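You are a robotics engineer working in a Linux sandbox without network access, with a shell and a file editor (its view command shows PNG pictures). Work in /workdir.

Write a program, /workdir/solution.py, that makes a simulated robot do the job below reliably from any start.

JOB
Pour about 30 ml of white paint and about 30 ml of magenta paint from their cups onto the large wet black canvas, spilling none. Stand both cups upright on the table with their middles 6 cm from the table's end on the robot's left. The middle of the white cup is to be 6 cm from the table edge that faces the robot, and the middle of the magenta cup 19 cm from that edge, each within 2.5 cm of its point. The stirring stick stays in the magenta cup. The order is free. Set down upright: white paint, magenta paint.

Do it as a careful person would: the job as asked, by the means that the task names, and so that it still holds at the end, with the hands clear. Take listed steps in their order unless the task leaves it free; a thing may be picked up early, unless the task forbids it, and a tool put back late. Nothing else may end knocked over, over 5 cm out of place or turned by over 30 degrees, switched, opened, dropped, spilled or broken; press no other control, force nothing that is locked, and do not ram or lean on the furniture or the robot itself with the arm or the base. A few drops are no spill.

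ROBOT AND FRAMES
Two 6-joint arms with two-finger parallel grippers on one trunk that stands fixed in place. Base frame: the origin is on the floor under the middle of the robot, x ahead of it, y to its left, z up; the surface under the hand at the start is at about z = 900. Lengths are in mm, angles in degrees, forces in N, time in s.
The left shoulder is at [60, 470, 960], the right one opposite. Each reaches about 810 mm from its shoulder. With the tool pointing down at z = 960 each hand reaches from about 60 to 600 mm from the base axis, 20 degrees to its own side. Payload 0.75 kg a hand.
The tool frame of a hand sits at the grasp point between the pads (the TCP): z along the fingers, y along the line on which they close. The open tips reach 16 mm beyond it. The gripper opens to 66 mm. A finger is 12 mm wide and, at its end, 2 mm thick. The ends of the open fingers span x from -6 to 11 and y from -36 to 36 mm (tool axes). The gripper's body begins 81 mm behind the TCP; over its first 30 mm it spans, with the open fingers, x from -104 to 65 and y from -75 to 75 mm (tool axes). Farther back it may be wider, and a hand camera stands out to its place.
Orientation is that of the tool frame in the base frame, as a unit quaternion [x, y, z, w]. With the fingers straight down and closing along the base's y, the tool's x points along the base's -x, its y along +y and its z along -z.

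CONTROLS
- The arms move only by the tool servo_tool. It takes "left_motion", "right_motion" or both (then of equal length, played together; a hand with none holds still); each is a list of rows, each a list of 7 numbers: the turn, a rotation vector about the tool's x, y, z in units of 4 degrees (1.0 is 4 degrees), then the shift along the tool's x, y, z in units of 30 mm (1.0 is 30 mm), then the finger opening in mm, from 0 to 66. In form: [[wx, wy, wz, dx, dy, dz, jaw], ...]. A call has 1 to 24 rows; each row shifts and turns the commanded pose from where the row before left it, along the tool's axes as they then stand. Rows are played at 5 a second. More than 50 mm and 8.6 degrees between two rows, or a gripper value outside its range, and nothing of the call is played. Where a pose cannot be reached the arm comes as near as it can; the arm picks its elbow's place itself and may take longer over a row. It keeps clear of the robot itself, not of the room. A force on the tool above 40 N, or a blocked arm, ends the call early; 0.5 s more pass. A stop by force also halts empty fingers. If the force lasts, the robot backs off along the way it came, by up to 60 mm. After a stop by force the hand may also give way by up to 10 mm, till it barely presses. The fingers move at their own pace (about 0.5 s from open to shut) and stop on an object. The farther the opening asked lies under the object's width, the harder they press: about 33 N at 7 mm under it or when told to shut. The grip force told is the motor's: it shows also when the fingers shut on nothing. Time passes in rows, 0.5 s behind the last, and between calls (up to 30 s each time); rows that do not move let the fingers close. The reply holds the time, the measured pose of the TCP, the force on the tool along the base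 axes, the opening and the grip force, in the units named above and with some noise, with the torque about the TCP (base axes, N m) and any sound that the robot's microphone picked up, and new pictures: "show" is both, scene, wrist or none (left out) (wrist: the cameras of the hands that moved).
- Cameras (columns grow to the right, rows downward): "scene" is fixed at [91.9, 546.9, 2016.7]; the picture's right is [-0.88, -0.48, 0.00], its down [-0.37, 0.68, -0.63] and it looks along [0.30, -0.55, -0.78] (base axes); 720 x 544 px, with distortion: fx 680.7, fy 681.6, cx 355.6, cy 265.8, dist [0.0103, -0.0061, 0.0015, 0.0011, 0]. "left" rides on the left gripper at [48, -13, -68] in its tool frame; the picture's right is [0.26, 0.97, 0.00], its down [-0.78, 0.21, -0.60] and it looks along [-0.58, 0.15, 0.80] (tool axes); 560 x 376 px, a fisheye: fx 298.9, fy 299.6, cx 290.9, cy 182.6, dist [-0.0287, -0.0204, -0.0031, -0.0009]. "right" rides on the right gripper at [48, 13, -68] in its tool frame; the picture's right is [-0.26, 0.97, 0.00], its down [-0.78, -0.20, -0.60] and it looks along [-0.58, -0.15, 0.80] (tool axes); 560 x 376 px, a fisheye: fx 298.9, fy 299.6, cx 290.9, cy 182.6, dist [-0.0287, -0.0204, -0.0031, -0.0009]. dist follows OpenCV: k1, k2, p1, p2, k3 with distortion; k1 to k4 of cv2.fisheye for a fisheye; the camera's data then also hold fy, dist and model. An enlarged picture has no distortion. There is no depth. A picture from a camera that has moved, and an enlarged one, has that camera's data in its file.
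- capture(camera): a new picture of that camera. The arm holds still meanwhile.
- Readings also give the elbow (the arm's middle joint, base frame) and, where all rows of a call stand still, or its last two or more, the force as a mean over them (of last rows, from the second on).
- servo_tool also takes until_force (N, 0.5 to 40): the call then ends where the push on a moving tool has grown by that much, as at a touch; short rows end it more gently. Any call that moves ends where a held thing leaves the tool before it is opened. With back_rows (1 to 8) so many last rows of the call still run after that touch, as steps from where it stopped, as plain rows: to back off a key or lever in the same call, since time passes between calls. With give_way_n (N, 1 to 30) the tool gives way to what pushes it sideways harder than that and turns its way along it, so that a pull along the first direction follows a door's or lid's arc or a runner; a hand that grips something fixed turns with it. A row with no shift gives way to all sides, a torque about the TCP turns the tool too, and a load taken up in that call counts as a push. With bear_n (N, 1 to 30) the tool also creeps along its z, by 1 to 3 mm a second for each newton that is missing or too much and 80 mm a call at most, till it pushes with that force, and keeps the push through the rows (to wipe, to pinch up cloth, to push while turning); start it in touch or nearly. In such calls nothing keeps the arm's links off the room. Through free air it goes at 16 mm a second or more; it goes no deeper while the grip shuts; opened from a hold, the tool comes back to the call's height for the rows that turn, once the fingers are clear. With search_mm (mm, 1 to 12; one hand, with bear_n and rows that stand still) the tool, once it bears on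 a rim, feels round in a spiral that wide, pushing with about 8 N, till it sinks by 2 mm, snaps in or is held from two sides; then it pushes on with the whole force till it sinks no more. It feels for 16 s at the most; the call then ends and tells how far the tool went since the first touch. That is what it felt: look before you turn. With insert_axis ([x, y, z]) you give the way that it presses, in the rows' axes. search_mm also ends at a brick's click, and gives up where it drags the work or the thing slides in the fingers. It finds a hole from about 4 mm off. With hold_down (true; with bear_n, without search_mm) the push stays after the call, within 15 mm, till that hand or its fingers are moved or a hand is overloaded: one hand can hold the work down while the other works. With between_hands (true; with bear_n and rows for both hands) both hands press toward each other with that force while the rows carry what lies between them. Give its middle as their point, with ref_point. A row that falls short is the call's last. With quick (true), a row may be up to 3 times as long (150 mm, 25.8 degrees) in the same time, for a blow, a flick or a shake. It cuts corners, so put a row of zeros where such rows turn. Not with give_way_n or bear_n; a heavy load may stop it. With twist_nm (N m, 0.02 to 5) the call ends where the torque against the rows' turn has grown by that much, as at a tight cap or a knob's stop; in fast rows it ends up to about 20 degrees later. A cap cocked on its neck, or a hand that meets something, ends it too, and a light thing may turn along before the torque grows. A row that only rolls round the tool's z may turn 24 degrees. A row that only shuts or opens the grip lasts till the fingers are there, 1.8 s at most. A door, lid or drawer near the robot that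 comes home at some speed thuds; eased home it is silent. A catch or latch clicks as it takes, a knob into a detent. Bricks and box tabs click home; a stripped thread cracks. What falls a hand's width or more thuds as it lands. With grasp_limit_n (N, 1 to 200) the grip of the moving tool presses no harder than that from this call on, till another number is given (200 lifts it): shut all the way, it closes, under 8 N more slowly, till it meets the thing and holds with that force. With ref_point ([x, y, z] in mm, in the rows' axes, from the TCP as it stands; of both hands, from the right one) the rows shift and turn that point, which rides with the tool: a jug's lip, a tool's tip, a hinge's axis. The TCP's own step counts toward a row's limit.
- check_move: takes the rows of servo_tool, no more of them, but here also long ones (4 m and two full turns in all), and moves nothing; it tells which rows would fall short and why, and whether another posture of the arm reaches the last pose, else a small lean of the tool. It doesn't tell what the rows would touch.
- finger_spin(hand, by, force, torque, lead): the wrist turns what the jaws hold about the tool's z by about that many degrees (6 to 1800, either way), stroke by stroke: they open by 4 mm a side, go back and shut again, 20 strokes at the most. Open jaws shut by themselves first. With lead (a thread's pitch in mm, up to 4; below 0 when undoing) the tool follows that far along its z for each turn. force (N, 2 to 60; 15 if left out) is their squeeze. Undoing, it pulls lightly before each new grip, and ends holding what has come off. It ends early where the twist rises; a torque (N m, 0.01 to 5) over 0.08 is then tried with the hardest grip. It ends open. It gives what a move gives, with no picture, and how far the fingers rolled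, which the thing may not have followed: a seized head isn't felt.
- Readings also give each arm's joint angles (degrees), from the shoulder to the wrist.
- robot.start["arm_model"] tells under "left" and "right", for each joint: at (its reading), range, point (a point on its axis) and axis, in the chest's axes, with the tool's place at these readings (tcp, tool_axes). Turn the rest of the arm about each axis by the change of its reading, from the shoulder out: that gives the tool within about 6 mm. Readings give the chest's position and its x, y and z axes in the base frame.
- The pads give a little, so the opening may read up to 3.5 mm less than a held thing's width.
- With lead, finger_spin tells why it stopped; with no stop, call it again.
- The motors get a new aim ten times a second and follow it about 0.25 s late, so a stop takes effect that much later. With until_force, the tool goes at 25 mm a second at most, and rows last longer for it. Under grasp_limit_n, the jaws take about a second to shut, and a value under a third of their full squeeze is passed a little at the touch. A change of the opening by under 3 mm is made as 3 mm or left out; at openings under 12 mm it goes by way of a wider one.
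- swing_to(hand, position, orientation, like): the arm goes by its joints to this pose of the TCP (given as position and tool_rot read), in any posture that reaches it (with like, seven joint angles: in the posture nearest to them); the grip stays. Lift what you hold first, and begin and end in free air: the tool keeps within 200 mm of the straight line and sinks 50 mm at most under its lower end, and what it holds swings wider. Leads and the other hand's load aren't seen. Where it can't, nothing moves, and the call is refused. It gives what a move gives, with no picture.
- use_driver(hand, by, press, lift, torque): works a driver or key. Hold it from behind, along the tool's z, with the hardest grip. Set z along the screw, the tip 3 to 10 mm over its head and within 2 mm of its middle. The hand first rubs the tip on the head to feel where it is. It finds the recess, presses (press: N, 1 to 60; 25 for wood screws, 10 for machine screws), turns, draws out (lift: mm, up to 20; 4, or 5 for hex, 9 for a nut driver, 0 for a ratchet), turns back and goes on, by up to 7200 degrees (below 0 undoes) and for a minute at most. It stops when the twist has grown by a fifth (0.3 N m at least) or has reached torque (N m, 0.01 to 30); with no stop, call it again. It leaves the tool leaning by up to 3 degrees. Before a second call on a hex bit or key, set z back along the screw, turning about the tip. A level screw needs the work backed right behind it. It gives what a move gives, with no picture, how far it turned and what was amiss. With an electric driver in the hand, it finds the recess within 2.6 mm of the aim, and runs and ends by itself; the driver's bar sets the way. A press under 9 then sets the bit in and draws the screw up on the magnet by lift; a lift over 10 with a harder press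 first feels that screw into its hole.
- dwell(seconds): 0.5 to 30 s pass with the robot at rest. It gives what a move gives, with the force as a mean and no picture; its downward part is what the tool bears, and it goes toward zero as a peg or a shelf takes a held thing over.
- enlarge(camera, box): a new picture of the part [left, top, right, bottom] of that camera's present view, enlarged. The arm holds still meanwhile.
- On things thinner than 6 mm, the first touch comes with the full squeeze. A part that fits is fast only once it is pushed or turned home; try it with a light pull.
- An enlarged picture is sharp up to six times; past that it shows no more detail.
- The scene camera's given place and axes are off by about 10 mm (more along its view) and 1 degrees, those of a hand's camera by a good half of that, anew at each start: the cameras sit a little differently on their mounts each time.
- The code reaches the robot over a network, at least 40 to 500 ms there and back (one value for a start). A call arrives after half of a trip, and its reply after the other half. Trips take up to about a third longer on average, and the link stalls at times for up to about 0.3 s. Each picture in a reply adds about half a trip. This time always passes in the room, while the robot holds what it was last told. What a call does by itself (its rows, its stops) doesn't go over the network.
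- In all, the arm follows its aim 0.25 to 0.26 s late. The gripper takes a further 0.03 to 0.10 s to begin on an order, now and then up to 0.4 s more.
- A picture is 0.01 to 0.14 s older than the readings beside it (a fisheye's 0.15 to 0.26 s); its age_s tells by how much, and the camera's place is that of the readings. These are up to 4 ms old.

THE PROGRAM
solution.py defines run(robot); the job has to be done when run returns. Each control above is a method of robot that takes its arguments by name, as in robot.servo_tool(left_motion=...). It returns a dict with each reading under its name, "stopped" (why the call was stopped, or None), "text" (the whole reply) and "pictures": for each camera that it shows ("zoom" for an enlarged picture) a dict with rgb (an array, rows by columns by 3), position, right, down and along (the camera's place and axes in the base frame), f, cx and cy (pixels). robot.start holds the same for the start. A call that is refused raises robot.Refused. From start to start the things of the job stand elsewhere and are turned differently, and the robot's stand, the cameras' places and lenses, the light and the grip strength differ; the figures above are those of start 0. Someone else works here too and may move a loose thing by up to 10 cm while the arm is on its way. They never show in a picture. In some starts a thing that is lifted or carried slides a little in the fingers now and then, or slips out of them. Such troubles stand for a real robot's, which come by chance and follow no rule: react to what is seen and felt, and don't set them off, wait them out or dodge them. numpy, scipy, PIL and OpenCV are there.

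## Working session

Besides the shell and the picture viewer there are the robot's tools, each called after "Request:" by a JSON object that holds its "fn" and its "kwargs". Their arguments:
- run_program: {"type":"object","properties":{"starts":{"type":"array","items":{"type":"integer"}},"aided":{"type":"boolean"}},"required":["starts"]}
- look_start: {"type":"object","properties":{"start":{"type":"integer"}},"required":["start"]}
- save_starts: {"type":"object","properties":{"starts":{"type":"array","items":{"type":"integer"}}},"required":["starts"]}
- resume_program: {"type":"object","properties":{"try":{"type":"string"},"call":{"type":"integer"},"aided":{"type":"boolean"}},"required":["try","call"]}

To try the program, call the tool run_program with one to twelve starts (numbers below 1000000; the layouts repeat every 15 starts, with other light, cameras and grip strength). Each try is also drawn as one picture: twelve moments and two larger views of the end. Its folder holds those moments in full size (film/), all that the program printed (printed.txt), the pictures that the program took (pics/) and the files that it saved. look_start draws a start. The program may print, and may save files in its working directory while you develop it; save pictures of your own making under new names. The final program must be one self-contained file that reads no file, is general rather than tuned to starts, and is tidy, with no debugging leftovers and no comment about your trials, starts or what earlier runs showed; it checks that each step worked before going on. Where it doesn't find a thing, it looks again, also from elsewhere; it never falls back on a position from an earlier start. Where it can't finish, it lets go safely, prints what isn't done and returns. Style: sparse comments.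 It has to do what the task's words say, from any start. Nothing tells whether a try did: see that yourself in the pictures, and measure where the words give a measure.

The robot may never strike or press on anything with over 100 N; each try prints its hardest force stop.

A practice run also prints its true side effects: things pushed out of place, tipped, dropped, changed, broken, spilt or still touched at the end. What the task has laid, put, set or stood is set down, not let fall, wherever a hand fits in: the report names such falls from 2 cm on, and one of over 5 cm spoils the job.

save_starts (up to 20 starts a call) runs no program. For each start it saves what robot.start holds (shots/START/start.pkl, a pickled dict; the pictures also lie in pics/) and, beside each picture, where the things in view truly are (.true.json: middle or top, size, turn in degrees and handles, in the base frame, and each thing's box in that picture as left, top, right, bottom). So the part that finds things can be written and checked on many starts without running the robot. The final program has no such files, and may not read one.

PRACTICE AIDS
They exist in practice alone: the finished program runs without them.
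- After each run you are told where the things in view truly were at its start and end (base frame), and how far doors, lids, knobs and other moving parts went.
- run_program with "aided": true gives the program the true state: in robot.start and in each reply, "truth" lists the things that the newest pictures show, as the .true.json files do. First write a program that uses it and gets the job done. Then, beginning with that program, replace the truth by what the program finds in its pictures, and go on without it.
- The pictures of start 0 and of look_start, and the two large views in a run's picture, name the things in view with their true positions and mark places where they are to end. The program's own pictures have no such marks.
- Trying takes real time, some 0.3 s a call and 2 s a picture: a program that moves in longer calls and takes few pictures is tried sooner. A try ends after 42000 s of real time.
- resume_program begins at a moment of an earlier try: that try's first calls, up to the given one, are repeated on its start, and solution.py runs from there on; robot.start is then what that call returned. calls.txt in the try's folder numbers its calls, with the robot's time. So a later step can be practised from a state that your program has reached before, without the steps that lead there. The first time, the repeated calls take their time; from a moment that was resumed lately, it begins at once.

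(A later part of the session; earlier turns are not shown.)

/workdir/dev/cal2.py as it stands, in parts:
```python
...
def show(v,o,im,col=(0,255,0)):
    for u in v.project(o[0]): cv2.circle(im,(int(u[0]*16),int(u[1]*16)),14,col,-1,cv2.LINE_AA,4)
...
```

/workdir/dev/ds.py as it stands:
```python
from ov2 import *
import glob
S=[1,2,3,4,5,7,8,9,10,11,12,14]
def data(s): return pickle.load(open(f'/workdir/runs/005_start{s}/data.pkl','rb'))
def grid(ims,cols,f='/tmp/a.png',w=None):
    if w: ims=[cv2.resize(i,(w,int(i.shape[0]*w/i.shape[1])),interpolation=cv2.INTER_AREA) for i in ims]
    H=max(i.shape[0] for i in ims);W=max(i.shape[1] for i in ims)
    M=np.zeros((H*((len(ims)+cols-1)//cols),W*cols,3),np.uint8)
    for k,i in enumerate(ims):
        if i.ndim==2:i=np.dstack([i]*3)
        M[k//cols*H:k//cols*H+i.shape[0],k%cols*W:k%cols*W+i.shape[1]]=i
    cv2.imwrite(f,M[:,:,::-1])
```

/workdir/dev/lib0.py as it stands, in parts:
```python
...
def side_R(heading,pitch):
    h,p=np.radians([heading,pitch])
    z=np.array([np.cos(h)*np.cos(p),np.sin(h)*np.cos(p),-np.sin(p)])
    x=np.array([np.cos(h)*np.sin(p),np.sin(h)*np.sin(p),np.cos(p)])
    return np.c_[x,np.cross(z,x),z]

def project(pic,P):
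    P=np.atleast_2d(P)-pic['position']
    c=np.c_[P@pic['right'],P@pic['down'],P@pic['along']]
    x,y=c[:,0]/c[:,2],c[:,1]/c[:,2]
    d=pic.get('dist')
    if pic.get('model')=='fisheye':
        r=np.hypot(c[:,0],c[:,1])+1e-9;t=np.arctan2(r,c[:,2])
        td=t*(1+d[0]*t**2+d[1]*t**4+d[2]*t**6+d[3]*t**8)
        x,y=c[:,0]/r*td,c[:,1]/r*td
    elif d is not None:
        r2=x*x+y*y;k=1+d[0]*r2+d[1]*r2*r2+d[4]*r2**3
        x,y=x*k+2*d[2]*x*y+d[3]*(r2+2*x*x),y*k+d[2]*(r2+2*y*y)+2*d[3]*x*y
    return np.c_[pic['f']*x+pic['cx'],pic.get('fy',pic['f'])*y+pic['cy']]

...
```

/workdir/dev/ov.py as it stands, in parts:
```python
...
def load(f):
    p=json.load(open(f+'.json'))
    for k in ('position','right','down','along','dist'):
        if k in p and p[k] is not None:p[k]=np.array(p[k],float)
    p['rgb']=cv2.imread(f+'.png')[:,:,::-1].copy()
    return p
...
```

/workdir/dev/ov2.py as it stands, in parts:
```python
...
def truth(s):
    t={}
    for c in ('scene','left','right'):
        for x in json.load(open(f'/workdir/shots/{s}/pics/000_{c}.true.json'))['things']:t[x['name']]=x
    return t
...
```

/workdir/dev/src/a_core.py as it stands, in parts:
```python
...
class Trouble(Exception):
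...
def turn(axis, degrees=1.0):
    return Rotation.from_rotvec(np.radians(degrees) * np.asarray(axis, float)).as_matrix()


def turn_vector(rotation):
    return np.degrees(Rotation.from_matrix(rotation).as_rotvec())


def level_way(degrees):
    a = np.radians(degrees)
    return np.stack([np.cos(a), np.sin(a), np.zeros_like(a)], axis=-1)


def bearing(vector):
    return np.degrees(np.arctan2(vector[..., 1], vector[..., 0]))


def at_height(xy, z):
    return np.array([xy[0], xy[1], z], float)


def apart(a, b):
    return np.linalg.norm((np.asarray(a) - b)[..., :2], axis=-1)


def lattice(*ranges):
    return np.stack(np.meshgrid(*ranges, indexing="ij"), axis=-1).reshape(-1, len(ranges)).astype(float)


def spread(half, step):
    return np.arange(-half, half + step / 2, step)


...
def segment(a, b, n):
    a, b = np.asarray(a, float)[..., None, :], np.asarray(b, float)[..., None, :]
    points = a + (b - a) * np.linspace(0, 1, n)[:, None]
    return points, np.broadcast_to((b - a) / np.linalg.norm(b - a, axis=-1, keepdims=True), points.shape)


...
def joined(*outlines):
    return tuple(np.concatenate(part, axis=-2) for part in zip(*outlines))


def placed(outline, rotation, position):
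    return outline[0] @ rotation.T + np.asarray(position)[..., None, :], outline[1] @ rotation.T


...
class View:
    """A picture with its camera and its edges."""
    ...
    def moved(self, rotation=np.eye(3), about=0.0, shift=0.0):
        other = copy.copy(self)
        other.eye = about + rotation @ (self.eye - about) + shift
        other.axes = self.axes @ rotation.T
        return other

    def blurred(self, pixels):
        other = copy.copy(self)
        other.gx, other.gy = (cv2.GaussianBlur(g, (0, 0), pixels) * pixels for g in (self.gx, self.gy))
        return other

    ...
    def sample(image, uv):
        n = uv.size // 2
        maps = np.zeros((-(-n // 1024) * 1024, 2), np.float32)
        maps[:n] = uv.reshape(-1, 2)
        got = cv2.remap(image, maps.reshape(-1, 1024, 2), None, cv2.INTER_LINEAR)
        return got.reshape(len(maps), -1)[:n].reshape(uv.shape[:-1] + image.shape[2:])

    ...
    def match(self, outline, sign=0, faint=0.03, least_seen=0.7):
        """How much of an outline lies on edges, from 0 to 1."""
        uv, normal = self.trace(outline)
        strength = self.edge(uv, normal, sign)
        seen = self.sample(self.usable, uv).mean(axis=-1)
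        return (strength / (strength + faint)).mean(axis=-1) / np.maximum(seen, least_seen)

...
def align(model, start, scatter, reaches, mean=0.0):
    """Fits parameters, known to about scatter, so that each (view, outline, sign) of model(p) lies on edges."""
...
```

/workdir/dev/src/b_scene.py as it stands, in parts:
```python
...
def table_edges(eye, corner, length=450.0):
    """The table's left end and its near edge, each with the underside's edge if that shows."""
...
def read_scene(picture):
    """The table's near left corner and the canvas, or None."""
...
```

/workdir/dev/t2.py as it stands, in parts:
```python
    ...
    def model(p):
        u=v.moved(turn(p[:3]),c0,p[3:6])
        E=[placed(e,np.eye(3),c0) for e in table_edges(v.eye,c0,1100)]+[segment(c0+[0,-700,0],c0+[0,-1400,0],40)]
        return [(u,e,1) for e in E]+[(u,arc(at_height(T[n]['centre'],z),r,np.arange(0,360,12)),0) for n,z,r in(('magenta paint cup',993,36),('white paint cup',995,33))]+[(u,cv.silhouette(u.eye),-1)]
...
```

```bash
cd /workdir/dev; cat ov2.py | head -40; python - <<'E'
from ds import *
D=pickle.load(open('/workdir/runs/011_start0/data.pkl','rb'))
grid([l['pic']['rgb'] for l in D['L']][0:23:2],4,w=480)
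print([(l['th'],l['t']) for l in D['L']])
E
```

```text
from meas1 import *
def truth(s):
    t={}
    for c in ('scene','left','right'):
        for x in json.load(open(f'/workdir/shots/{s}/pics/000_{c}.true.json'))['things']:t[x['name']]=x
    return t
def rect(x,z=None):
    a=np.radians(x['yaw']);e=np.array([np.cos(a),np.sin(a),0])*x['size'][0]/2;f=np.array([-np.sin(a),np.cos(a),0])*x['size'][1]/2
    c=np.array(x['centre']);c[2]=x['foot_top_z'][1] if z is None else z
    P=[c+e+f,c+e-f,c-e-f,c-e+f,c+e+f]
    return np.vstack([np.linspace(P[i],P[i+1],40) for i in range(4)])
if __name__=='__main__':
    out=[]
    for s in [1,2,5,7,9,12]:
        t=truth(s);d=pickle.load(open(f'/workdir/shots/{s}/start.pkl','rb'))
        row=[]
        for c in('left','right'):
            p=d['pictures'][c];im=p['rgb'].copy()
            for n in('white paint cup','magenta paint cup'):
                draw(im,project(p,circ(t[n]['centre'],t[n]['size'][0]/2,t[n]['foot_top_z'][1])))
            draw(im,project(p,rect(t['large wet canvas'])));draw(im,project(p,rect(t['island top'])))
            row.append(im[:,:240] if c=='left' else im)
        out.append(np.hstack(row))
    cv2.imwrite('/tmp/a.png',np.vstack([np.hstack(out[i:i+2]) for i in (0,2,4)])[:,:,::-1])
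[(45, 33.8), (52, 36.9), (53, 39.4), (54, 41.9), (55, 44.4), (56, 46.9), (57, 49.5), (58, 52.0), (59, 54.5), (60, 57.0), (61, 59.5), (62, 62.0), (63, 64.5), (64, 67.0), (64, 69.5), (64, 72.0), (64, 74.5), (55, 76.6), (40, 78.9), (40, 80.8), (0, 83.9), (0, 85.8), (0, 87.7)]
```

View /tmp/a.png

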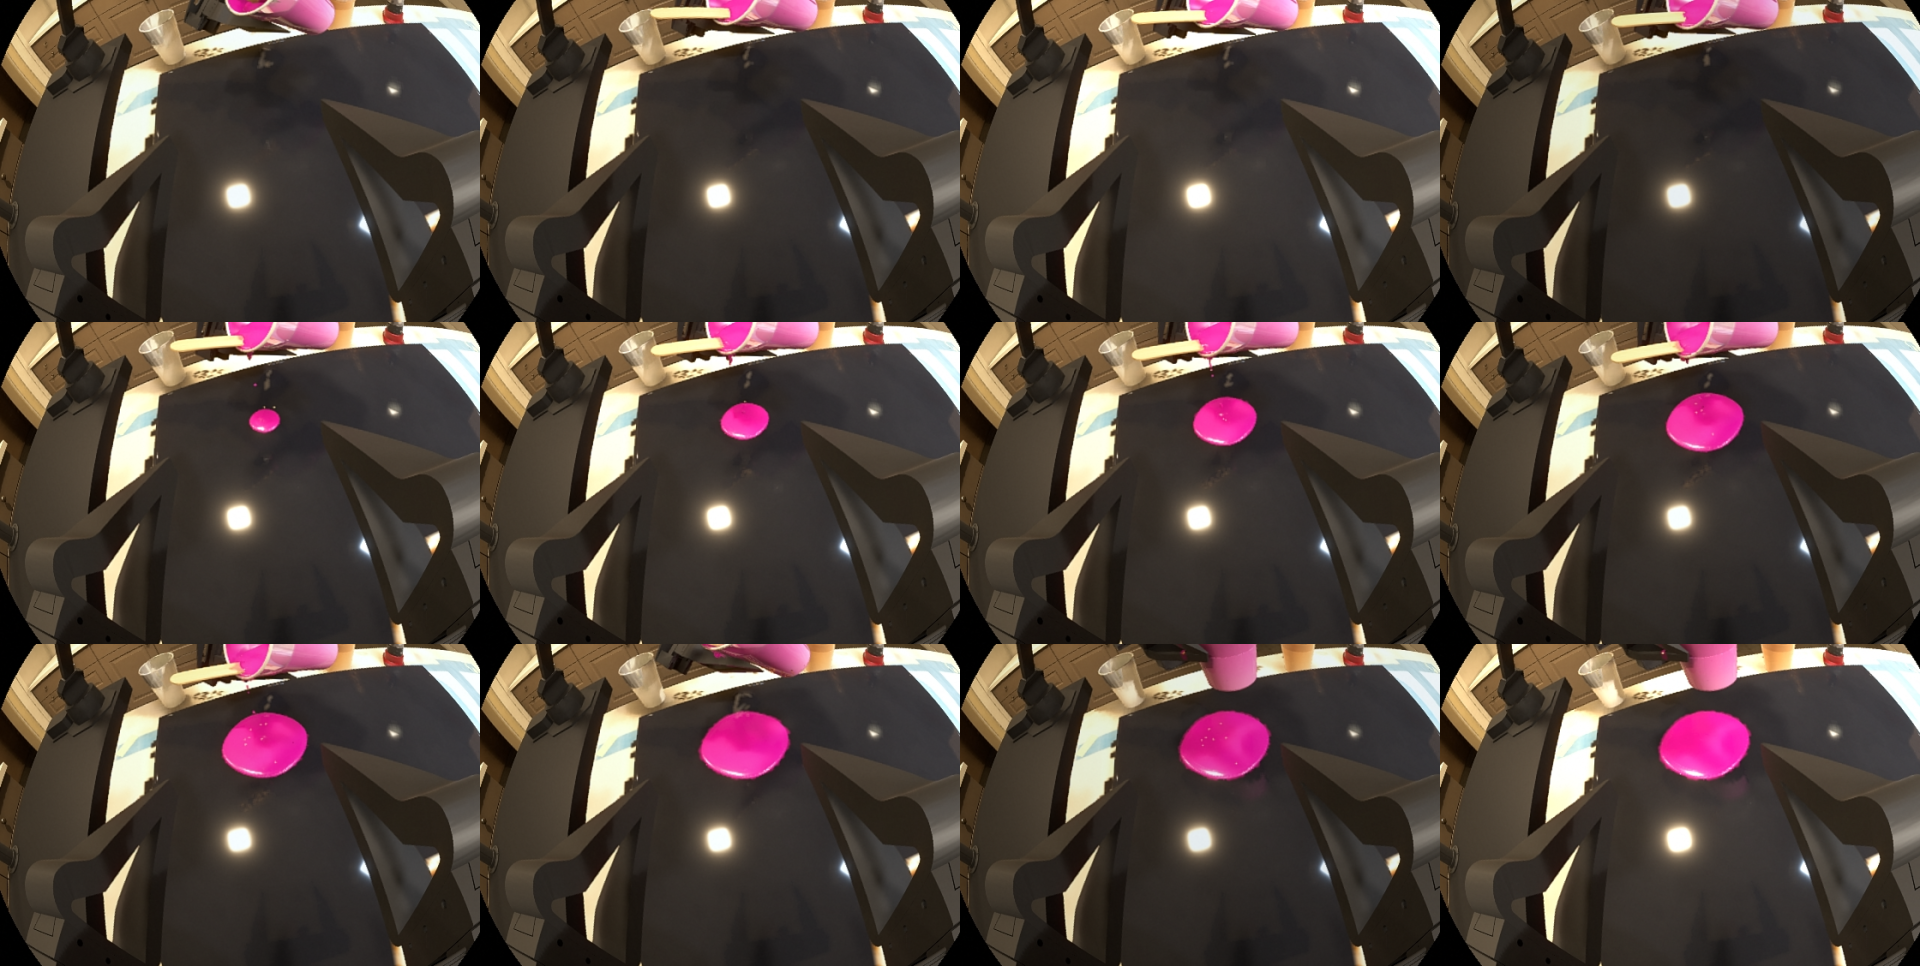

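```bash
cd /workdir/dev; sed -i '/read_scene.last/d' src/b_scene.py
cat > src/c_hand.py <<'E'
# ---------------------------------------------------------------- hands

Pose = namedtuple("Pose", "position axes")
OPEN, WRIST = 66.0, 200.0
# One open finger in tool axes: edges that its camera sees, and what it hides.
FINGER_EDGES = [((6.4, 33, 16), (-0.3, 33, 16), 8), ((-3, 33.3, 12.7), (-24.4, 38.9, -47.3), 25),
                ((7.9, 36.1, 14.4), (17.3, 55.2, -31.2), 25), ((9, 33.6, 10.4), (17.4, 38.2, -34.1), 14),
                ((3.9, 36.1, -13.3), (9.1, 38.6, -38.9), 10)]
FINGER_SHADE = np.array([(-1.8, 33, 16), (7.9, 33, 16), (7.6, 35.4, 16), (18.4, 57.4, -36.4), (30, 62, -45),
                         (30, 70, -70), (-60, 60, -70), (-40, 39, -62), (-25.6, 39.2, -50.6)])


def facing(heading, pitch):
    """Tool axes for fingers that point that way and close level, the camera on top."""
    return turn(UP, heading) @ turn([0, 1, 0], pitch) @ np.array([[0, 0, 1], [0, -1, 0], [1, 0, 0]])


def wrist_of(pose):
    return pose.position - WRIST * pose.axes[:, 2]


def bent(pose, error):
    """A pose turned about its wrist and shifted: the way a hand truly lies off its readings."""
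    axes = turn(error[:3]) @ pose.axes
    return Pose(wrist_of(pose) + error[3:6] + WRIST * axes[:, 2], axes)


class Hand:
    """An arm. Its moves take true poses; read and aim are in the motors' terms."""

    def __init__(self, robot, side):
        self.robot, self.side = robot, side
        self.model = robot.start["arm_model"][side]
        self.chest = np.array(robot.start["chest position"], float)
        self.error, self.jaw, self.snaps = np.zeros(6), OPEN, []
        self.take(robot.start)
        self.aim = self.read

    def take(self, reply):
        self.read = Pose(np.array(reply[self.side + "_position"], float),
                         Rotation.from_quat(reply[self.side + "_tool_rot"]).as_matrix())
        self.width, self.joints = reply[self.side + "_width"], np.array(reply[self.side + "_joint angles"], float)

    @property
    def pose(self):
        return bent(self.read, self.error)

    def joints_for(self, pose, joints):
        """Joint angles near the given ones that reach a pose with room to spare, or None."""
        goal = bent(pose, -self.error)
        at, limits, points, axes = (np.array(self.model[k], float) for k in ("at", "range", "point", "axis"))
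        spare = np.where(np.ptp(limits, axis=1) > 0, 6.0, 0.0)
        for _ in range(25):
            turns = Rotation.from_rotvec(axes * np.radians(joints - at)[:, None]).as_matrix()
            rotation, shift, hinges = np.eye(3), self.chest, []
            for point, axis, step in zip(points, axes, turns):
                hinges.append((rotation @ point + shift, rotation @ axis))
                rotation, shift = rotation @ step, shift + rotation @ (point - step @ point)
            tcp, (pivots, ways) = rotation @ self.model["tcp"] + shift, np.array(hinges).transpose(1, 0, 2)
            twist = turn_vector(goal.axes @ np.array(self.model["tool_axes"]) @ rotation.T)
            miss = np.r_[goal.position - tcp, WRIST * np.radians(twist)]
            if np.linalg.norm(miss) < 1:
                return joints
            slope = np.c_[np.cross(ways, tcp - pivots), WRIST * ways]
            step = np.degrees(np.linalg.solve(slope @ slope.T + 100 * np.eye(len(joints)), slope @ miss))
            joints = np.clip(joints + step / max(1, np.abs(step).max() / 25), limits[:, 0] + spare, limits[:, 1] - spare)
        return None

    def reaches(self, poses):
        joints = self.joints
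        for pose in poses:
            joints = self.joints_for(pose, joints)
            if joints is None:
                return False
        return True

    def steer(self, goal, mm=30.0, degrees=6.0, rest=0, **options):
        """Takes the aim straight to a goal, by so much a row, and rests there for some rows."""
        start, twist = self.aim, turn_vector(self.aim.axes.T @ goal.axes)
        way = goal.position - start.position
        n = int(max(1, np.ceil(np.linalg.norm(way) / mm), np.ceil(np.linalg.norm(twist) / degrees)))
        rows = [[*twist / n / 4, *way @ start.axes @ turn(twist, k / n) / n / 30, self.jaw] for k in range(n)]
        rows = np.array(rows + [[0] * 6 + [self.jaw]] * rest, float)
        for part in np.array_split(rows, -(-len(rows) // 24)):
            reply = self.robot.servo_tool(**{self.side + "_motion": part.tolist()}, **options)
            self.take(reply)
            if reply["stopped"]:
                self.aim = self.read
                raise Trouble(f"the {self.side} hand {reply['stopped']}")
        self.aim = goal

    def move(self, pose, **how):
        self.steer(bent(pose, -self.error), **how)

    def nudge(self, pose, gain=1.0, **how):
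        """Moves the aim by what separates the hand from a pose, which makes up for the joints' lag."""
        now = self.pose
        self.steer(Pose(self.aim.position + gain * (pose.position - now.position),
                        turn(turn_vector(pose.axes @ now.axes.T), gain) @ self.aim.axes), **how)

    def settle(self, pose, within, **how):
        self.move(pose, rest=1, **how)
        for _ in range(4):
            if np.linalg.norm(self.pose.position - pose.position) < within:
                break
            self.nudge(pose, 0.7, mm=12, rest=1)

    def grip(self, jaw, **options):
        self.jaw = jaw
        self.steer(self.aim, rest=7, **options)

    def camera_mount(self, picture):
        """How the camera sits off its given place, in tool axes, as its pictures of the open fingers show."""
        self.snaps = self.snaps[-11:] + [picture["rgb"]]
        view = View(dict(picture, rgb=np.mean(self.snaps, axis=0)))
        view = view.moved(self.read.axes.T, self.read.position, -self.read.position)
        fingers = joined(*(segment(np.multiply(a, [1, side, 1]), np.multiply(b, [1, side, 1]), n)
                           for a, b, n in FINGER_EDGES for side in (1, -1)))
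        shifts = lattice(spread(12, 1.5), spread(9, 1.5), spread(15, 1.5))
        shift = shifts[view.blurred(1.5).match(placed(fingers, np.eye(3), -shifts)).argmax()]
        return align(lambda p: [(view.moved(turn(p[:3]), view.eye, p[3:]), fingers, 0)],
                     [0, 0, 0, *shift], np.array([0.5, 0.5, 0.5, 5, 5, 5]), [8, 5, 3])

    def picture(self):
        return self.robot.capture(camera=self.side)["pictures"][self.side]

    def look(self):
        """What the open hand sees, as a function of its error."""
        picture = self.picture()
        mount, view, (tcp, axes) = self.camera_mount(picture), View(picture), self.read
        view = view.moved(turn(axes @ mount[:3]), view.eye, axes @ mount[3:])
        for side in (1, -1):
            shade = segment(FINGER_SHADE, np.roll(FINGER_SHADE, -1, axis=0), 8)[0].reshape(-1, 3) * [1, side, 1]
            pixels = view.project(tcp + shade @ axes.T).astype(np.int32)
            cv2.fillPoly(view.usable, [pixels], 0)
            cv2.polylines(view.usable, [pixels], True, 0, 9)
        wrist = wrist_of(self.read)
        return lambda error: view.moved(turn(error[:3]), wrist, error[3:6])


E
cat > fake.py <<'E'
import sys,time;from ds import *
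np.set_printoptions(precision=1,suppress=True,linewidth=200)
def src(*n):return ''.join(open(f'/workdir/dev/src/{x}.py').read() for x in n)
class Fake:
    def __init__(s,n):s.start=pickle.load(open(f'/workdir/shots/{n}/start.pkl','rb'));s.pic=s.start['pictures']['left']
    def capture(s,camera):return {'pictures':{camera:s.pic}}
def put(h,e):
    from collections import namedtuple
    h.read=type(h.read)(e['p'],e['R']);h.robot.pic=e['pic']
def drawo(v,o,im,col=(0,255,0)):
    for u in v.project(o[0]).reshape(-1,2): cv2.circle(im,(int(u[0]*16),int(u[1]*16)),14,col,-1,cv2.LINE_AA,4)
E
cat > t_mount.py <<'E'
from fake import *
exec(src('a_core','b_scene','c_hand'))
M,MP=pickle.load(open('fin.pkl','rb'))
for s in S:
    r=Fake(s);h=Hand(r,'left');D=data(s)
    given=h.read.axes.T@(r.pic['position']-h.read.position)-[48,-13,-68]
    out=[];t=time.time()
    for k in (None,'s2','s1','w1','w2'):
        if k:put(h,D[k])
        m=h.camera_mount(r.pic);out.append(m[3:]+given-MP[s][3:])
    print(s,'given',given,'true',MP[s][3:],'err',*out,f'{(time.time()-t)/5:.2f}s')
t=time.time();h=Hand(r,'left');print(h.joints_for(Pose(np.array([450,200,950.]),facing(-70,15)),h.joints),time.time()-t)
import lib0;print(np.abs(facing(-70,15)-lib0.side_R(-70,15)).max())
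E
python t_mount.py
```

```text
1 given [-1.9  0.9 -0.6] true [ 3.9  1.7 -0.5] err [ 0.3  0.1 -0.3] [-1.4  2.2  0.2] [-1.1  2.3  0.2] [-1.6  2.1 -0.1] [-1.9  2.1 -0.1] 0.29s
2 given [ 0.9  1.7 -0.1] true [ 4.3 -5.4 -5.8] err [ 0.3  0.2 -0.5] [1.5 0.3 0.7] [1.9 0.4 0.8] [1.3 0.2 1. ] [1.  0.5 1. ] 0.27s
3 given [ 0.5 -0.7 -0.1] true [ 4.2 -2.3 -3.8] err [ 0.1 -0.  -0.3] [-0.  -2.  -1.7] [-0.2 -2.1 -1.1] [ 0.2 -2.1 -1.7] [ 0.4 -2.2 -1.8] 0.28s
4 given [-1.8 -1.  -0.5] true [-5.4  4.1 10.4] err [ 0.2 -0.2  0.1] [-2.1 -0.3 -1.4] [-2.3 -0.4 -1.2] [-1.9 -0.2 -1.5] [-2.2 -0.3 -1.1] 0.28s
5 given [-0.9  1.7 -0.4] true [-7.9 -1.4  5.4] err [ 0.1  0.  -0.1] [-0.4  1.6  0.6] [0.3 1.7 0.2] [-0.6  2.2  0.7] [-0.7  1.9  0.6] 0.26s
7 given [ 1.3 -0.1 -0.4] true [-0.4 -1.6 -2.3] err [ 0.1  0.  -0.4] [ 0.9 -1.6 -1.2] [ 1.1 -1.5 -0.8] [ 1.3 -1.9 -1.2] [ 1.1 -2.1 -1.1] 0.26s
8 given [ 0.9 -0.3 -0.4] true [ 7.   1.2 -1.7] err [ 0.4  0.2 -0.3] [ 0.9 -1.7 -1.1] [ 0.8 -1.6 -0.7] [ 0.8 -2.  -1. ] [ 1.  -2.  -1.2] 0.25s
9 given [-1.8  0.7 -0.5] true [-2.9  2.4  0. ] err [ 0.1 -0.2 -0. ] [-1.4  1.1 -0.6] [-1.4  1.2 -0.1] [-2.   1.3 -0.6] [-1.6  1.2 -0.7] 0.26s
10 given [ 1.3  0.8 -0.2] true [-6.1  1.4 11.6] err [ 0.2 -0.2  0.1] [ 1.3 -1.4  0.4] [ 1.5 -1.5  0.5] [ 1.3 -1.2  0.5] [ 1.3 -1.5  0.4] 0.26s
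11 given [-1.   1.1 -0. ] true [ 5.9 -2.6 -2.9] err [ 0.1 -0.1 -0.4] [-0.7  1.8  0.7] [-0.3  1.6  0.6] [-0.7  1.4  0.6] [-0.7  1.5  0.3] 0.26s
12 given [-1.7  0.3 -0.2] true [-8.   4.3 10.6] err [ 0.4  0.6 -0. ] [-1.5  1.4 -0.2] [-1.5  1.6 -0. ] [-1.4  1.5 -0.1] [-1.4  1.5 -0.4] 0.27s
14 given [-0.1 -1.  -0.3] true [ 5.6 -4.6 -5.3] err [ 0.2  0.7 -0.5] [-0.3 -1.6 -1.9] [-0.6 -1.6 -1.7] [-0.2 -1.6 -2.1] [-0.2 -1.6 -1.9] 0.26s
[ 15.3  16.5   0.  123.3 108.2  56.1  39.4] 0.0023005008697509766
2.220446049250313e-16
```

```bash
cd /workdir/dev; cat > src/d_cups.py <<'E'
# ---------------------------------------------------------------- the table's end and the cups

def cup_outline(eye, feet, shape):
    """The sides, the near part of the foot and the rim of upright cups."""
    toward = bearing(eye - feet)[..., None]
    girth = shape.foot + (shape.top - shape.foot) * (eye - feet)[..., 2] / shape.height
    half = np.degrees(np.arccos(np.clip(girth / apart(eye, feet), -0.99, 0.99)))[..., None]
    sides = [segment(*(feet + level_way((toward + side * half)[..., 0]) * wall_radius(shape, z) + z * UP
                       for z in (5, shape.height - 8)), 22) for side in (1, -1)]
    return joined(*sides, arc(feet, shape.foot - 0.7, toward + half * np.linspace(-0.85, 0.85, 18)),
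                  arc(feet + (shape.height - 1) * UP, shape.rim, toward + np.arange(0, 360, 10)))


def wall_radius(shape, z):
    return shape.foot + (shape.top - shape.foot) * z / shape.height


def paint_in(view, foot):
    """What a cup holds, by the colour of its wall, or None where that is hidden."""
    front = bearing(view.eye - foot) + spread(50, 10)
    uv = view.project([arc(foot + z * UP, wall_radius(SHAPES["other"], z), front)[0] for z in range(6, 36, 4)])
    seen = view.sample(view.usable, uv) > 0.5
    if seen.mean() < 0.25:
        return None
    red, green, blue = np.median(view.sample(view.colour, uv)[seen], axis=0) + 0.01
    if red * blue > 1.7 * green ** 2:
        return "magenta"
    return "white" if red < 1.45 * green else "other"


def find_table_end(sight, corner):
    """The error of a hand whose camera looks at the table's end, where neither is well known."""
    eye = sight(np.zeros(6)).eye
    edges = [placed(edge, np.eye(3), corner) for edge in table_edges(eye, corner)]

    def search(errors, shifts, edge, blur):
        scores = [sight(error).blurred(blur).match(placed(edge, np.eye(3), -shifts), 1, 0.1) for error in errors]
        i, j = np.unravel_index(np.argmax(scores), np.shape(scores))
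        return errors[i] + [0, 0, 0, *shifts[j]]

    def fit(error, parts):
        return align(lambda e: [(sight(e), edge, 1) for edge in parts], error, np.array([4, 4, 4, 30, 30, 10]), [8, 5, 3])

    rolls = lattice([0], spread(10, 2), spread(5, 5), [0], [0], [0])
    error = fit(search(rolls, lattice([0], spread(110, 4), spread(30, 10)), edges[0], 2.0), edges[:1])
    error = fit(search([error], lattice(spread(130, 2), [0], [0]), edges[1], 3.0), edges)
    return error if min(sight(error).match(edge, 1, 0.06) for edge in edges) > 0.35 else None


def spot_cups(view, corner):
    """The cups along the table's end, by what they hold."""
    feet = corner + lattice(np.arange(24, 560, 4), -np.arange(16, 240, 4), [0])
    coarse = view.blurred(1.5)
    score = np.max([coarse.match(cup_outline(view.eye, feet, SHAPES[name])) for name in GOALS], axis=0)
    found = {}
    while score.max() > 0.3:
        foot = feet[score.argmax()]
        found.setdefault(paint_in(view, foot), foot)
        score[apart(feet, foot) < 62] = 0
    found.pop(None, None)
    return found


def fit_cups(sight, error, corner, cups):
    """Refines a hand's error and the cups' places together. Gives them, and how well each cup shows."""
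    edges = [placed(edge, np.eye(3), corner) for edge in table_edges(sight(error).eye, corner)]

    def feet(p):
        return {name: at_height(xy, TABLE_Z) for name, xy in zip(cups, p[6:].reshape(-1, 2))}

    def model(p):
        view = sight(p[:6])
        return ([(view, cup_outline(view.eye, foot, SHAPES[name]), 0) for name, foot in feet(p).items()]
                + [(view, edge, 1) for edge in edges])

    def quality(p):
        return [view.match(outline, sign, 0.03, 0.5) for view, outline, sign in model(p)]

    mean = np.r_[error, np.ravel([foot[:2] for foot in cups.values()])]
    scatter = np.r_[[2.0] * 3, [5.0] * 3, [5.0] * 2 * len(cups)]
    shifts, coarse = lattice(spread(18, 2), spread(18, 3), spread(15, 2.5)), sight(error).blurred(2.5)
    score = sum(coarse.match(placed(outline, np.eye(3), -shifts), sign, 0.06, 0.5) for _, outline, sign in model(mean))
    starts = [mean]
    for _ in range(2):
        shift = shifts[score.argmax()]
        starts.append(mean + np.r_[0, 0, 0, shift, np.zeros(2 * len(cups))])
        score[np.linalg.norm(shifts - shift, axis=1) < 9] = 0
    best = max((align(model, start, scatter, [12, 8, 5, 3], mean) for start in starts), key=lambda p: sum(quality(p)))
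    return best[:6], feet(best), dict(zip(cups, quality(best)))


E
cat > t_survey.py <<'E'
from fake import *
exec(src('a_core','b_scene','c_hand','d_cups'))
HE=pickle.load(open('he1.pkl','rb'));ims=[]
NM={'white':'white paint cup','magenta':'magenta paint cup'}
for s in S:
    r=Fake(s);h=Hand(r,'left');D=data(s);T=truth(s);tb=T['island top']['centre'];c0=np.array([tb[0]-591,tb[1]+729,900])
    c,cv=read_scene(r.start['pictures']['scene'])
    t=time.time();put(h,D['s2']);sight=h.look();e=find_table_end(sight,c);t1=time.time()-t
    if e is None:print(s,'no table');continue
    cups=spot_cups(sight(e),c);t2=time.time()-t
    e2,cups2,q=fit_cups(sight,e,c,cups);t3=time.time()-t
    def rep(e,cups,k):
        P=bent(h.read,e);return f"rot {turn_vector(P.axes@HE[s,k][4].T)} tcp {P.position-c-(HE[s,k][3]-c0)} "+' '.join(f"{n[0]}{(cups[n]-c-(np.array(T[NM[n]]['centre'])-c0))[:2]}" if n in cups else f'NO {n}' for n in NM)
    print(s,rep(e,cups,'s2'),'|',rep(e2,cups2,'s2'),{k[0]:round(float(v),2) for k,v in q.items()},f'{t1:.1f} {t2:.1f} {t3:.1f}')
    v=sight(e2);im=np.clip(v.colour*200,0,255).astype(np.uint8)
    for n,f in cups2.items():drawo(v,cup_outline(v.eye,f,SHAPES[n]),im,{'white':(0,255,0),'magenta':(0,255,255),'other':(0,0,255)}[n])
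    for o in table_edges(v.eye,c):drawo(v,placed(o,np.eye(3),c),im)
    ims.append(im[:260,:500])
grid(ims,4)
E
python t_survey.py
```

```text
1 rot [-0.1 -0.8  0.5] tcp [-4.9  2.9  4.8] w[-1. -2.] m[ 1. -4.] | rot [ 0.  -0.5  0.4] tcp [-4.   1.2  3. ] w[-1.2 -1.8] m[ 0.4 -4.1] {'o': 0.6, 'm': 0.6, 'w': 0.47} 0.9 1.4 3.0
2 no table
3 rot [ 0.9  0.4 -0.3] tcp [ -4.4 -10.4  -7.8] w[242. -14.] m[-11.   4.] | rot [ 0.7  0.5 -0.3] tcp [-3.5 -9.  -6.6] w[244.7 -14.8] m[-9.   3.4] {'w': 0.61, 'm': 0.59, 'o': 0.37} 0.9 1.4 2.9
4 rot [-0.8 -2.4  1.3] tcp [-13.8   5.5   5.3] w[312. -27.] m[ 5. -8.] | rot [-0.4 -1.7  1.1] tcp [-11.5   2.6   2.8] w[309.2 -28.6] m[ 1.1 -4.9] {'w': 0.53, 'm': 0.52, 'o': 0.36} 0.9 1.4 3.1
5 rot [-0.3  0.6  0. ] tcp [3.8 1.2 0.6] w[ 3. -4.] NO magenta | rot [-0.2  0.4  0.1] tcp [3.6 0.9 2.5] w[ 2.2 -0.7] NO magenta {'w': 0.48, 'o': 0.38} 0.8 1.3 2.4
7 no table
8 no table
9 rot [-0.5  0.5  0. ] tcp [ 3.2  1.4 -0.2] w[ 4. -1.] NO magenta | rot [-0.4  0.3  0. ] tcp [2.6 1.1 0.1] w[2.2 0.3] NO magenta {'o': 0.49, 'w': 0.48} 0.8 1.4 2.4
10 no table
11 no table
12 rot [ 0.4 -0.6  0. ] tcp [-4.5 -1.8  1.3] w[279. -30.] NO magenta | rot [ 0.5 -0.6 -0.1] tcp [-4.2 -2.3  1.3] w[277.2 -30.6] NO magenta {'w': 0.63, 'o': 0.38} 0.7 1.3 2.3
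14 rot [ 0.4 -0.1  0. ] tcp [-5.  -4.5 -1. ] w[256. -19.] m[-7.  0.] | rot [ 0.3 -0.1  0. ] tcp [-5.4 -4.  -1.6] w[257.  -20.6] m[-5.6 -0.7] {'w': 0.62, 'm': 0.58, 'o': 0.39} 0.8 1.4 2.9
```

View /tmp/a.png

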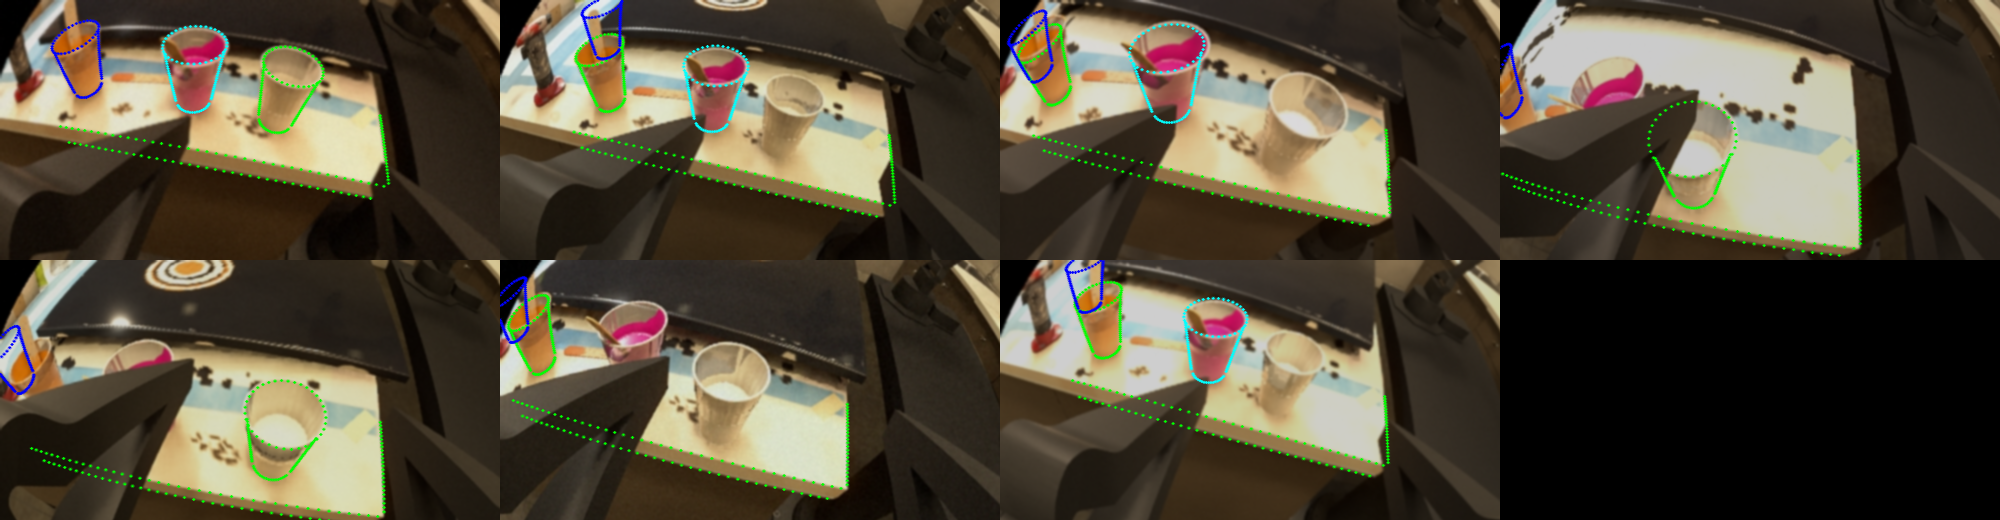

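```bash
cd /workdir/dev; cat > /tmp/t.py <<'E'
import sys;sys.path.insert(0,'/workdir/dev')
from fake import *
exec(src('a_core','b_scene','c_hand','d_cups').replace("return error if min(sight","return error if True or min(sight"))
HE=pickle.load(open('he1.pkl','rb'));ims=[];np.set_printoptions(precision=2)
for s in S:
    r=Fake(s);h=Hand(r,'left');D=data(s);T=truth(s);tb=T['island top']['centre'];c0=np.array([tb[0]-591,tb[1]+729,900])
    put(h,D['s2']);sight=h.look()
    if s in(2,7,8,10,11):
        c,cv=read_scene(r.start['pictures']['scene']);e=find_table_end(sight,c);v=sight(e);im=np.clip(v.colour*200,0,255).astype(np.uint8)
        for o in table_edges(v.eye,c):drawo(v,placed(o,np.eye(3),c),im);print(round(v.match(placed(o,np.eye(3),c),1,.06),2),end=' ')
        ims.append(im[:300])
    tcp,R=HE[s,'s2'][3:5];e=np.r_[turn_vector(R@h.read.axes.T),wrist_of(Pose(tcp,R))-wrist_of(h.read)];v=sight(e);out=[]
    for foot in [T['white paint cup']['centre'],T['magenta paint cup']['centre'],c0+[443,-72,0],c0+[60,-60,0]]:
        foot=at_height(foot,900);front = bearing(v.eye - foot) + spread(50, 10)
        uv = v.project([arc(foot + z * UP, wall_radius(SHAPES["other"], z), front)[0] for z in range(6, 36, 4)]);seen = v.sample(v.usable, uv) > 0.5
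        if seen.mean()>.25:R_,G,B=np.median(v.sample(v.colour, uv)[seen], axis=0)+.01;out.append(np.array([R_/G,B/G]))
        else:out.append(None)
    print(s,*out)
grid(ims,3)
E
python /tmp/t.py
```

```text
1 [1.29 0.64] [2.07 0.95] [1.59 0.46] [1.02 0.82]
0.62 0.0 2 [1.27 0.66] [1.9  0.92] [1.5  0.51] [1.09 0.75]
3 [1.22 0.66] [2.06 1.  ] [1.51 0.51] [1.01 0.8 ]
4 [1.25 0.69] [1.8  0.92] [1.51 0.53] [1.01 0.85]
5 [1.2  0.73] None None [1.   0.92]
0.62 0.0 7 [1.27 0.67] [1.93 0.96] [1.49 0.53] [1.  0.9]
0.59 0.0 8 [1.2  0.72] [1.64 0.95] [1.41 0.59] [1.   0.88]
9 [1.23 0.65] None None [1.   0.82]
0.67 0.25 10 [1.23 0.68] [1.92 0.97] [1.48 0.53] [1.   0.89]
0.62 0.2 11 [1.28 0.65] None [1.57 0.5 ] [1.08 0.74]
12 [1.21 0.68] None [1.47 0.52] [0.97 0.88]
14 [1.22 0.67] [1.93 0.99] [1.47 0.51] [1.   0.95]
```

View /tmp/a.png

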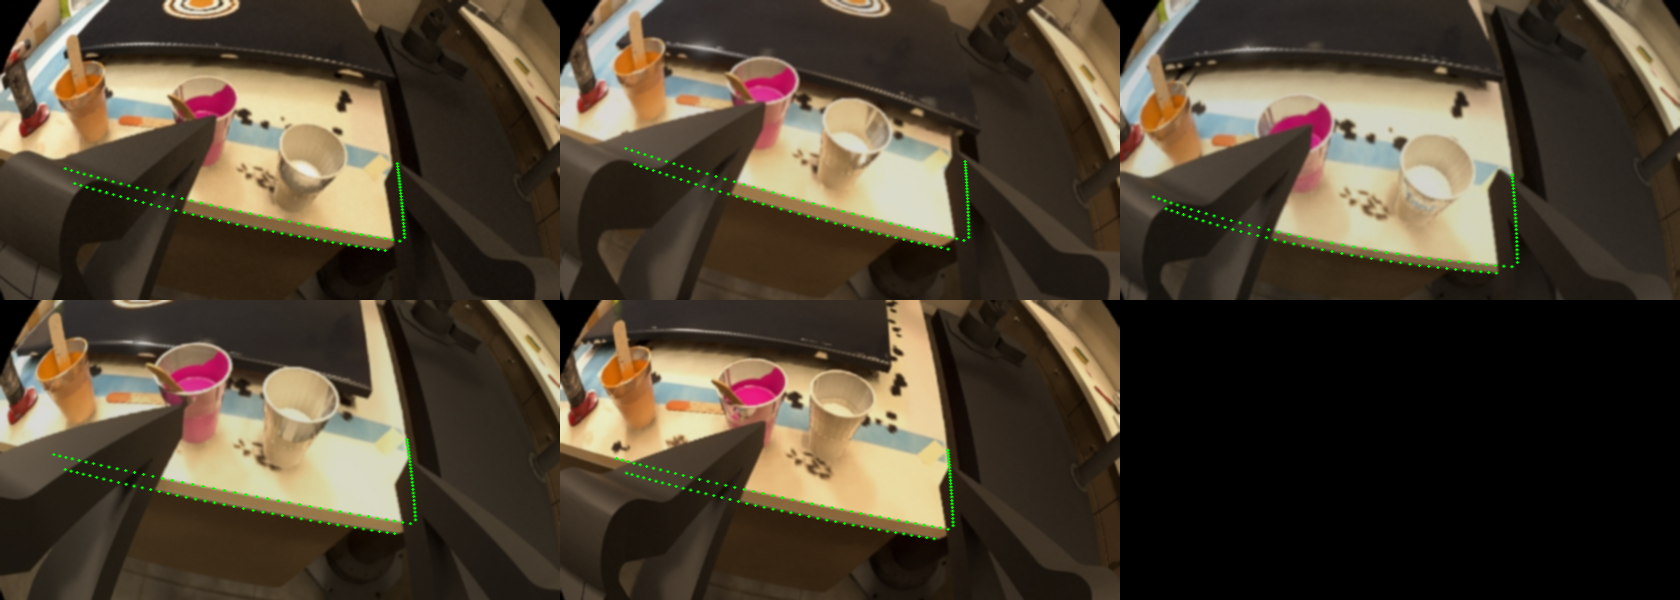

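```bash
cd /workdir/dev; cat > /tmp/t.py <<'E'
import sys;sys.path.insert(0,'/workdir/dev')
from fake import *
exec(src('a_core','b_scene','c_hand','d_cups'))
r=Fake(1);h=Hand(r,'left');sight=h.look();v0=sight(np.zeros(6));v0=v0.moved(h.read.axes.T,h.read.position,-h.read.position)
g=v0.rgb.mean(2);yy,xx=np.mgrid[:376,:560];v0.usable[np.hypot(xx-290,yy-183)>290]=0
rng=np.random.default_rng(0);E=rng.normal(size=(40,6))*[3,3,3,15,15,8]
c=np.array([288,238,900.])
cupsP=np.array([[150,-60,0],[271,-72,0],[60,-60,0],[190,-60,0],[150,-140,0],[340,-72,0]])+c
res=[]
for u,v,z,hd,pt in lattice([100,150,200,250],[150,200,250],[150,190,230,270],[-100,-90,-80,-70],[10,15,20,25,30]):
    P=Pose(c+[u,v,z],facing(hd,pt));a=[]
    for e in E[:16]:
        Q=bent(P,e);w=v0.moved(Q.axes,0,Q.position)
        ed=[placed(o,np.eye(3),c) for o in table_edges(w.eye,c)]
        a.append([w.sample(w.usable,w.project(o[0])).mean() for o in ed]+list(w.sample(w.usable,w.project(cup_outline(w.eye,cupsP,SHAPES['white'])[0])).mean(1)))
    a=np.array(a);res.append((np.percentile(a[:,1],20)+a[:,0].mean()+2*a[:,2:].mean(),u,v,z,hd,pt,a.mean(0)))
res.sort(key=lambda x:-x[0]);n=0
for x in res:
    ok=all(h.reaches([Pose(np.array([420,400,1160.]),facing(-80,80)),Pose(np.array([cx,cy,900])+x[1:4],facing(x[4],x[5]))]) for cx in(270,350) for cy in(170,300))
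    if ok:print(round(x[0],2),x[1:6].__repr__().replace('np.float64',''),np.round(x[6],2).tolist());n+=1
    if n>14:break
E
python /tmp/t.py
```

```text
3.81 ((100.0), (250.0), (270.0), (-80.0), (20.0)) [0.8700000047683716, 0.9300000071525574, 1.0, 0.949999988079071, 1.0, 1.0, 0.9800000190734863, 0.8999999761581421]
3.77 ((100.0), (200.0), (270.0), (-80.0), (25.0)) [0.8600000143051147, 0.9200000166893005, 1.0, 0.9100000262260437, 1.0, 0.9800000190734863, 0.949999988079071, 0.8899999856948853]
3.76 ((100.0), (250.0), (270.0), (-80.0), (25.0)) [0.949999988079071, 0.9700000286102295, 0.9800000190734863, 0.8399999737739563, 1.0, 0.949999988079071, 0.8700000047683716, 0.7699999809265137]
3.74 ((100.0), (250.0), (230.0), (-80.0), (20.0)) [0.9300000071525574, 0.949999988079071, 0.9800000190734863, 0.8299999833106995, 1.0, 0.949999988079071, 0.8799999952316284, 0.7699999809265137]
3.72 ((100.0), (150.0), (270.0), (-80.0), (30.0)) [0.8299999833106995, 0.9100000262260437, 1.0, 0.8899999856948853, 1.0, 0.9700000286102295, 0.9399999976158142, 0.8899999856948853]
3.72 ((250.0), (250.0), (190.0), (-80.0), (20.0)) [0.8500000238418579, 0.9599999785423279, 0.9900000095367432, 0.8899999856948853, 0.9800000190734863, 1.0, 0.9800000190734863, 0.7699999809265137]
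3.72 ((150.0), (200.0), (270.0), (-90.0), (30.0)) [0.8700000047683716, 0.9700000286102295, 0.9900000095367432, 0.8899999856948853, 1.0, 0.9700000286102295, 0.8399999737739563, 0.8600000143051147]
3.71 ((250.0), (250.0), (150.0), (-80.0), (15.0)) [0.8600000143051147, 0.9800000190734863, 0.9900000095367432, 0.8600000143051147, 0.9900000095367432, 0.9800000190734863, 0.9800000190734863, 0.7400000095367432]
3.7 ((150.0), (250.0), (190.0), (-90.0), (15.0)) [0.8700000047683716, 0.9399999976158142, 0.9800000190734863, 0.8600000143051147, 1.0, 0.949999988079071, 0.8899999856948853, 0.8299999833106995]
3.7 ((100.0), (250.0), (230.0), (-80.0), (10.0)) [0.7599999904632568, 0.8500000238418579, 1.0, 0.9399999976158142, 1.0, 0.9900000095367432, 1.0, 0.8999999761581421]
3.7 ((100.0), (250.0), (230.0), (-80.0), (15.0)) [0.8500000238418579, 0.8799999952316284, 1.0, 0.9399999976158142, 1.0, 0.9900000095367432, 0.9900000095367432, 0.8899999856948853]
3.7 ((100.0), (200.0), (270.0), (-80.0), (20.0)) [0.7599999904632568, 0.8799999952316284, 1.0, 0.9300000071525574, 1.0, 0.9800000190734863, 1.0, 0.9100000262260437]
3.7 ((250.0), (250.0), (150.0), (-70.0), (20.0)) [0.8700000047683716, 0.9800000190734863, 1.0, 0.8299999833106995, 1.0, 0.9800000190734863, 0.9900000095367432, 0.6600000262260437]
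3.7 ((100.0), (200.0), (270.0), (-80.0), (30.0)) [0.9399999976158142, 0.9599999785423279, 0.9700000286102295, 0.8100000023841858, 1.0, 0.9399999976158142, 0.8199999928474426, 0.7400000095367432]
3.67 ((100.0), (200.0), (270.0), (-90.0), (30.0)) [0.8700000047683716, 1.0, 0.9599999785423279, 0.8700000047683716, 1.0, 0.9399999976158142, 0.7799999713897705, 0.8500000238418579]
```

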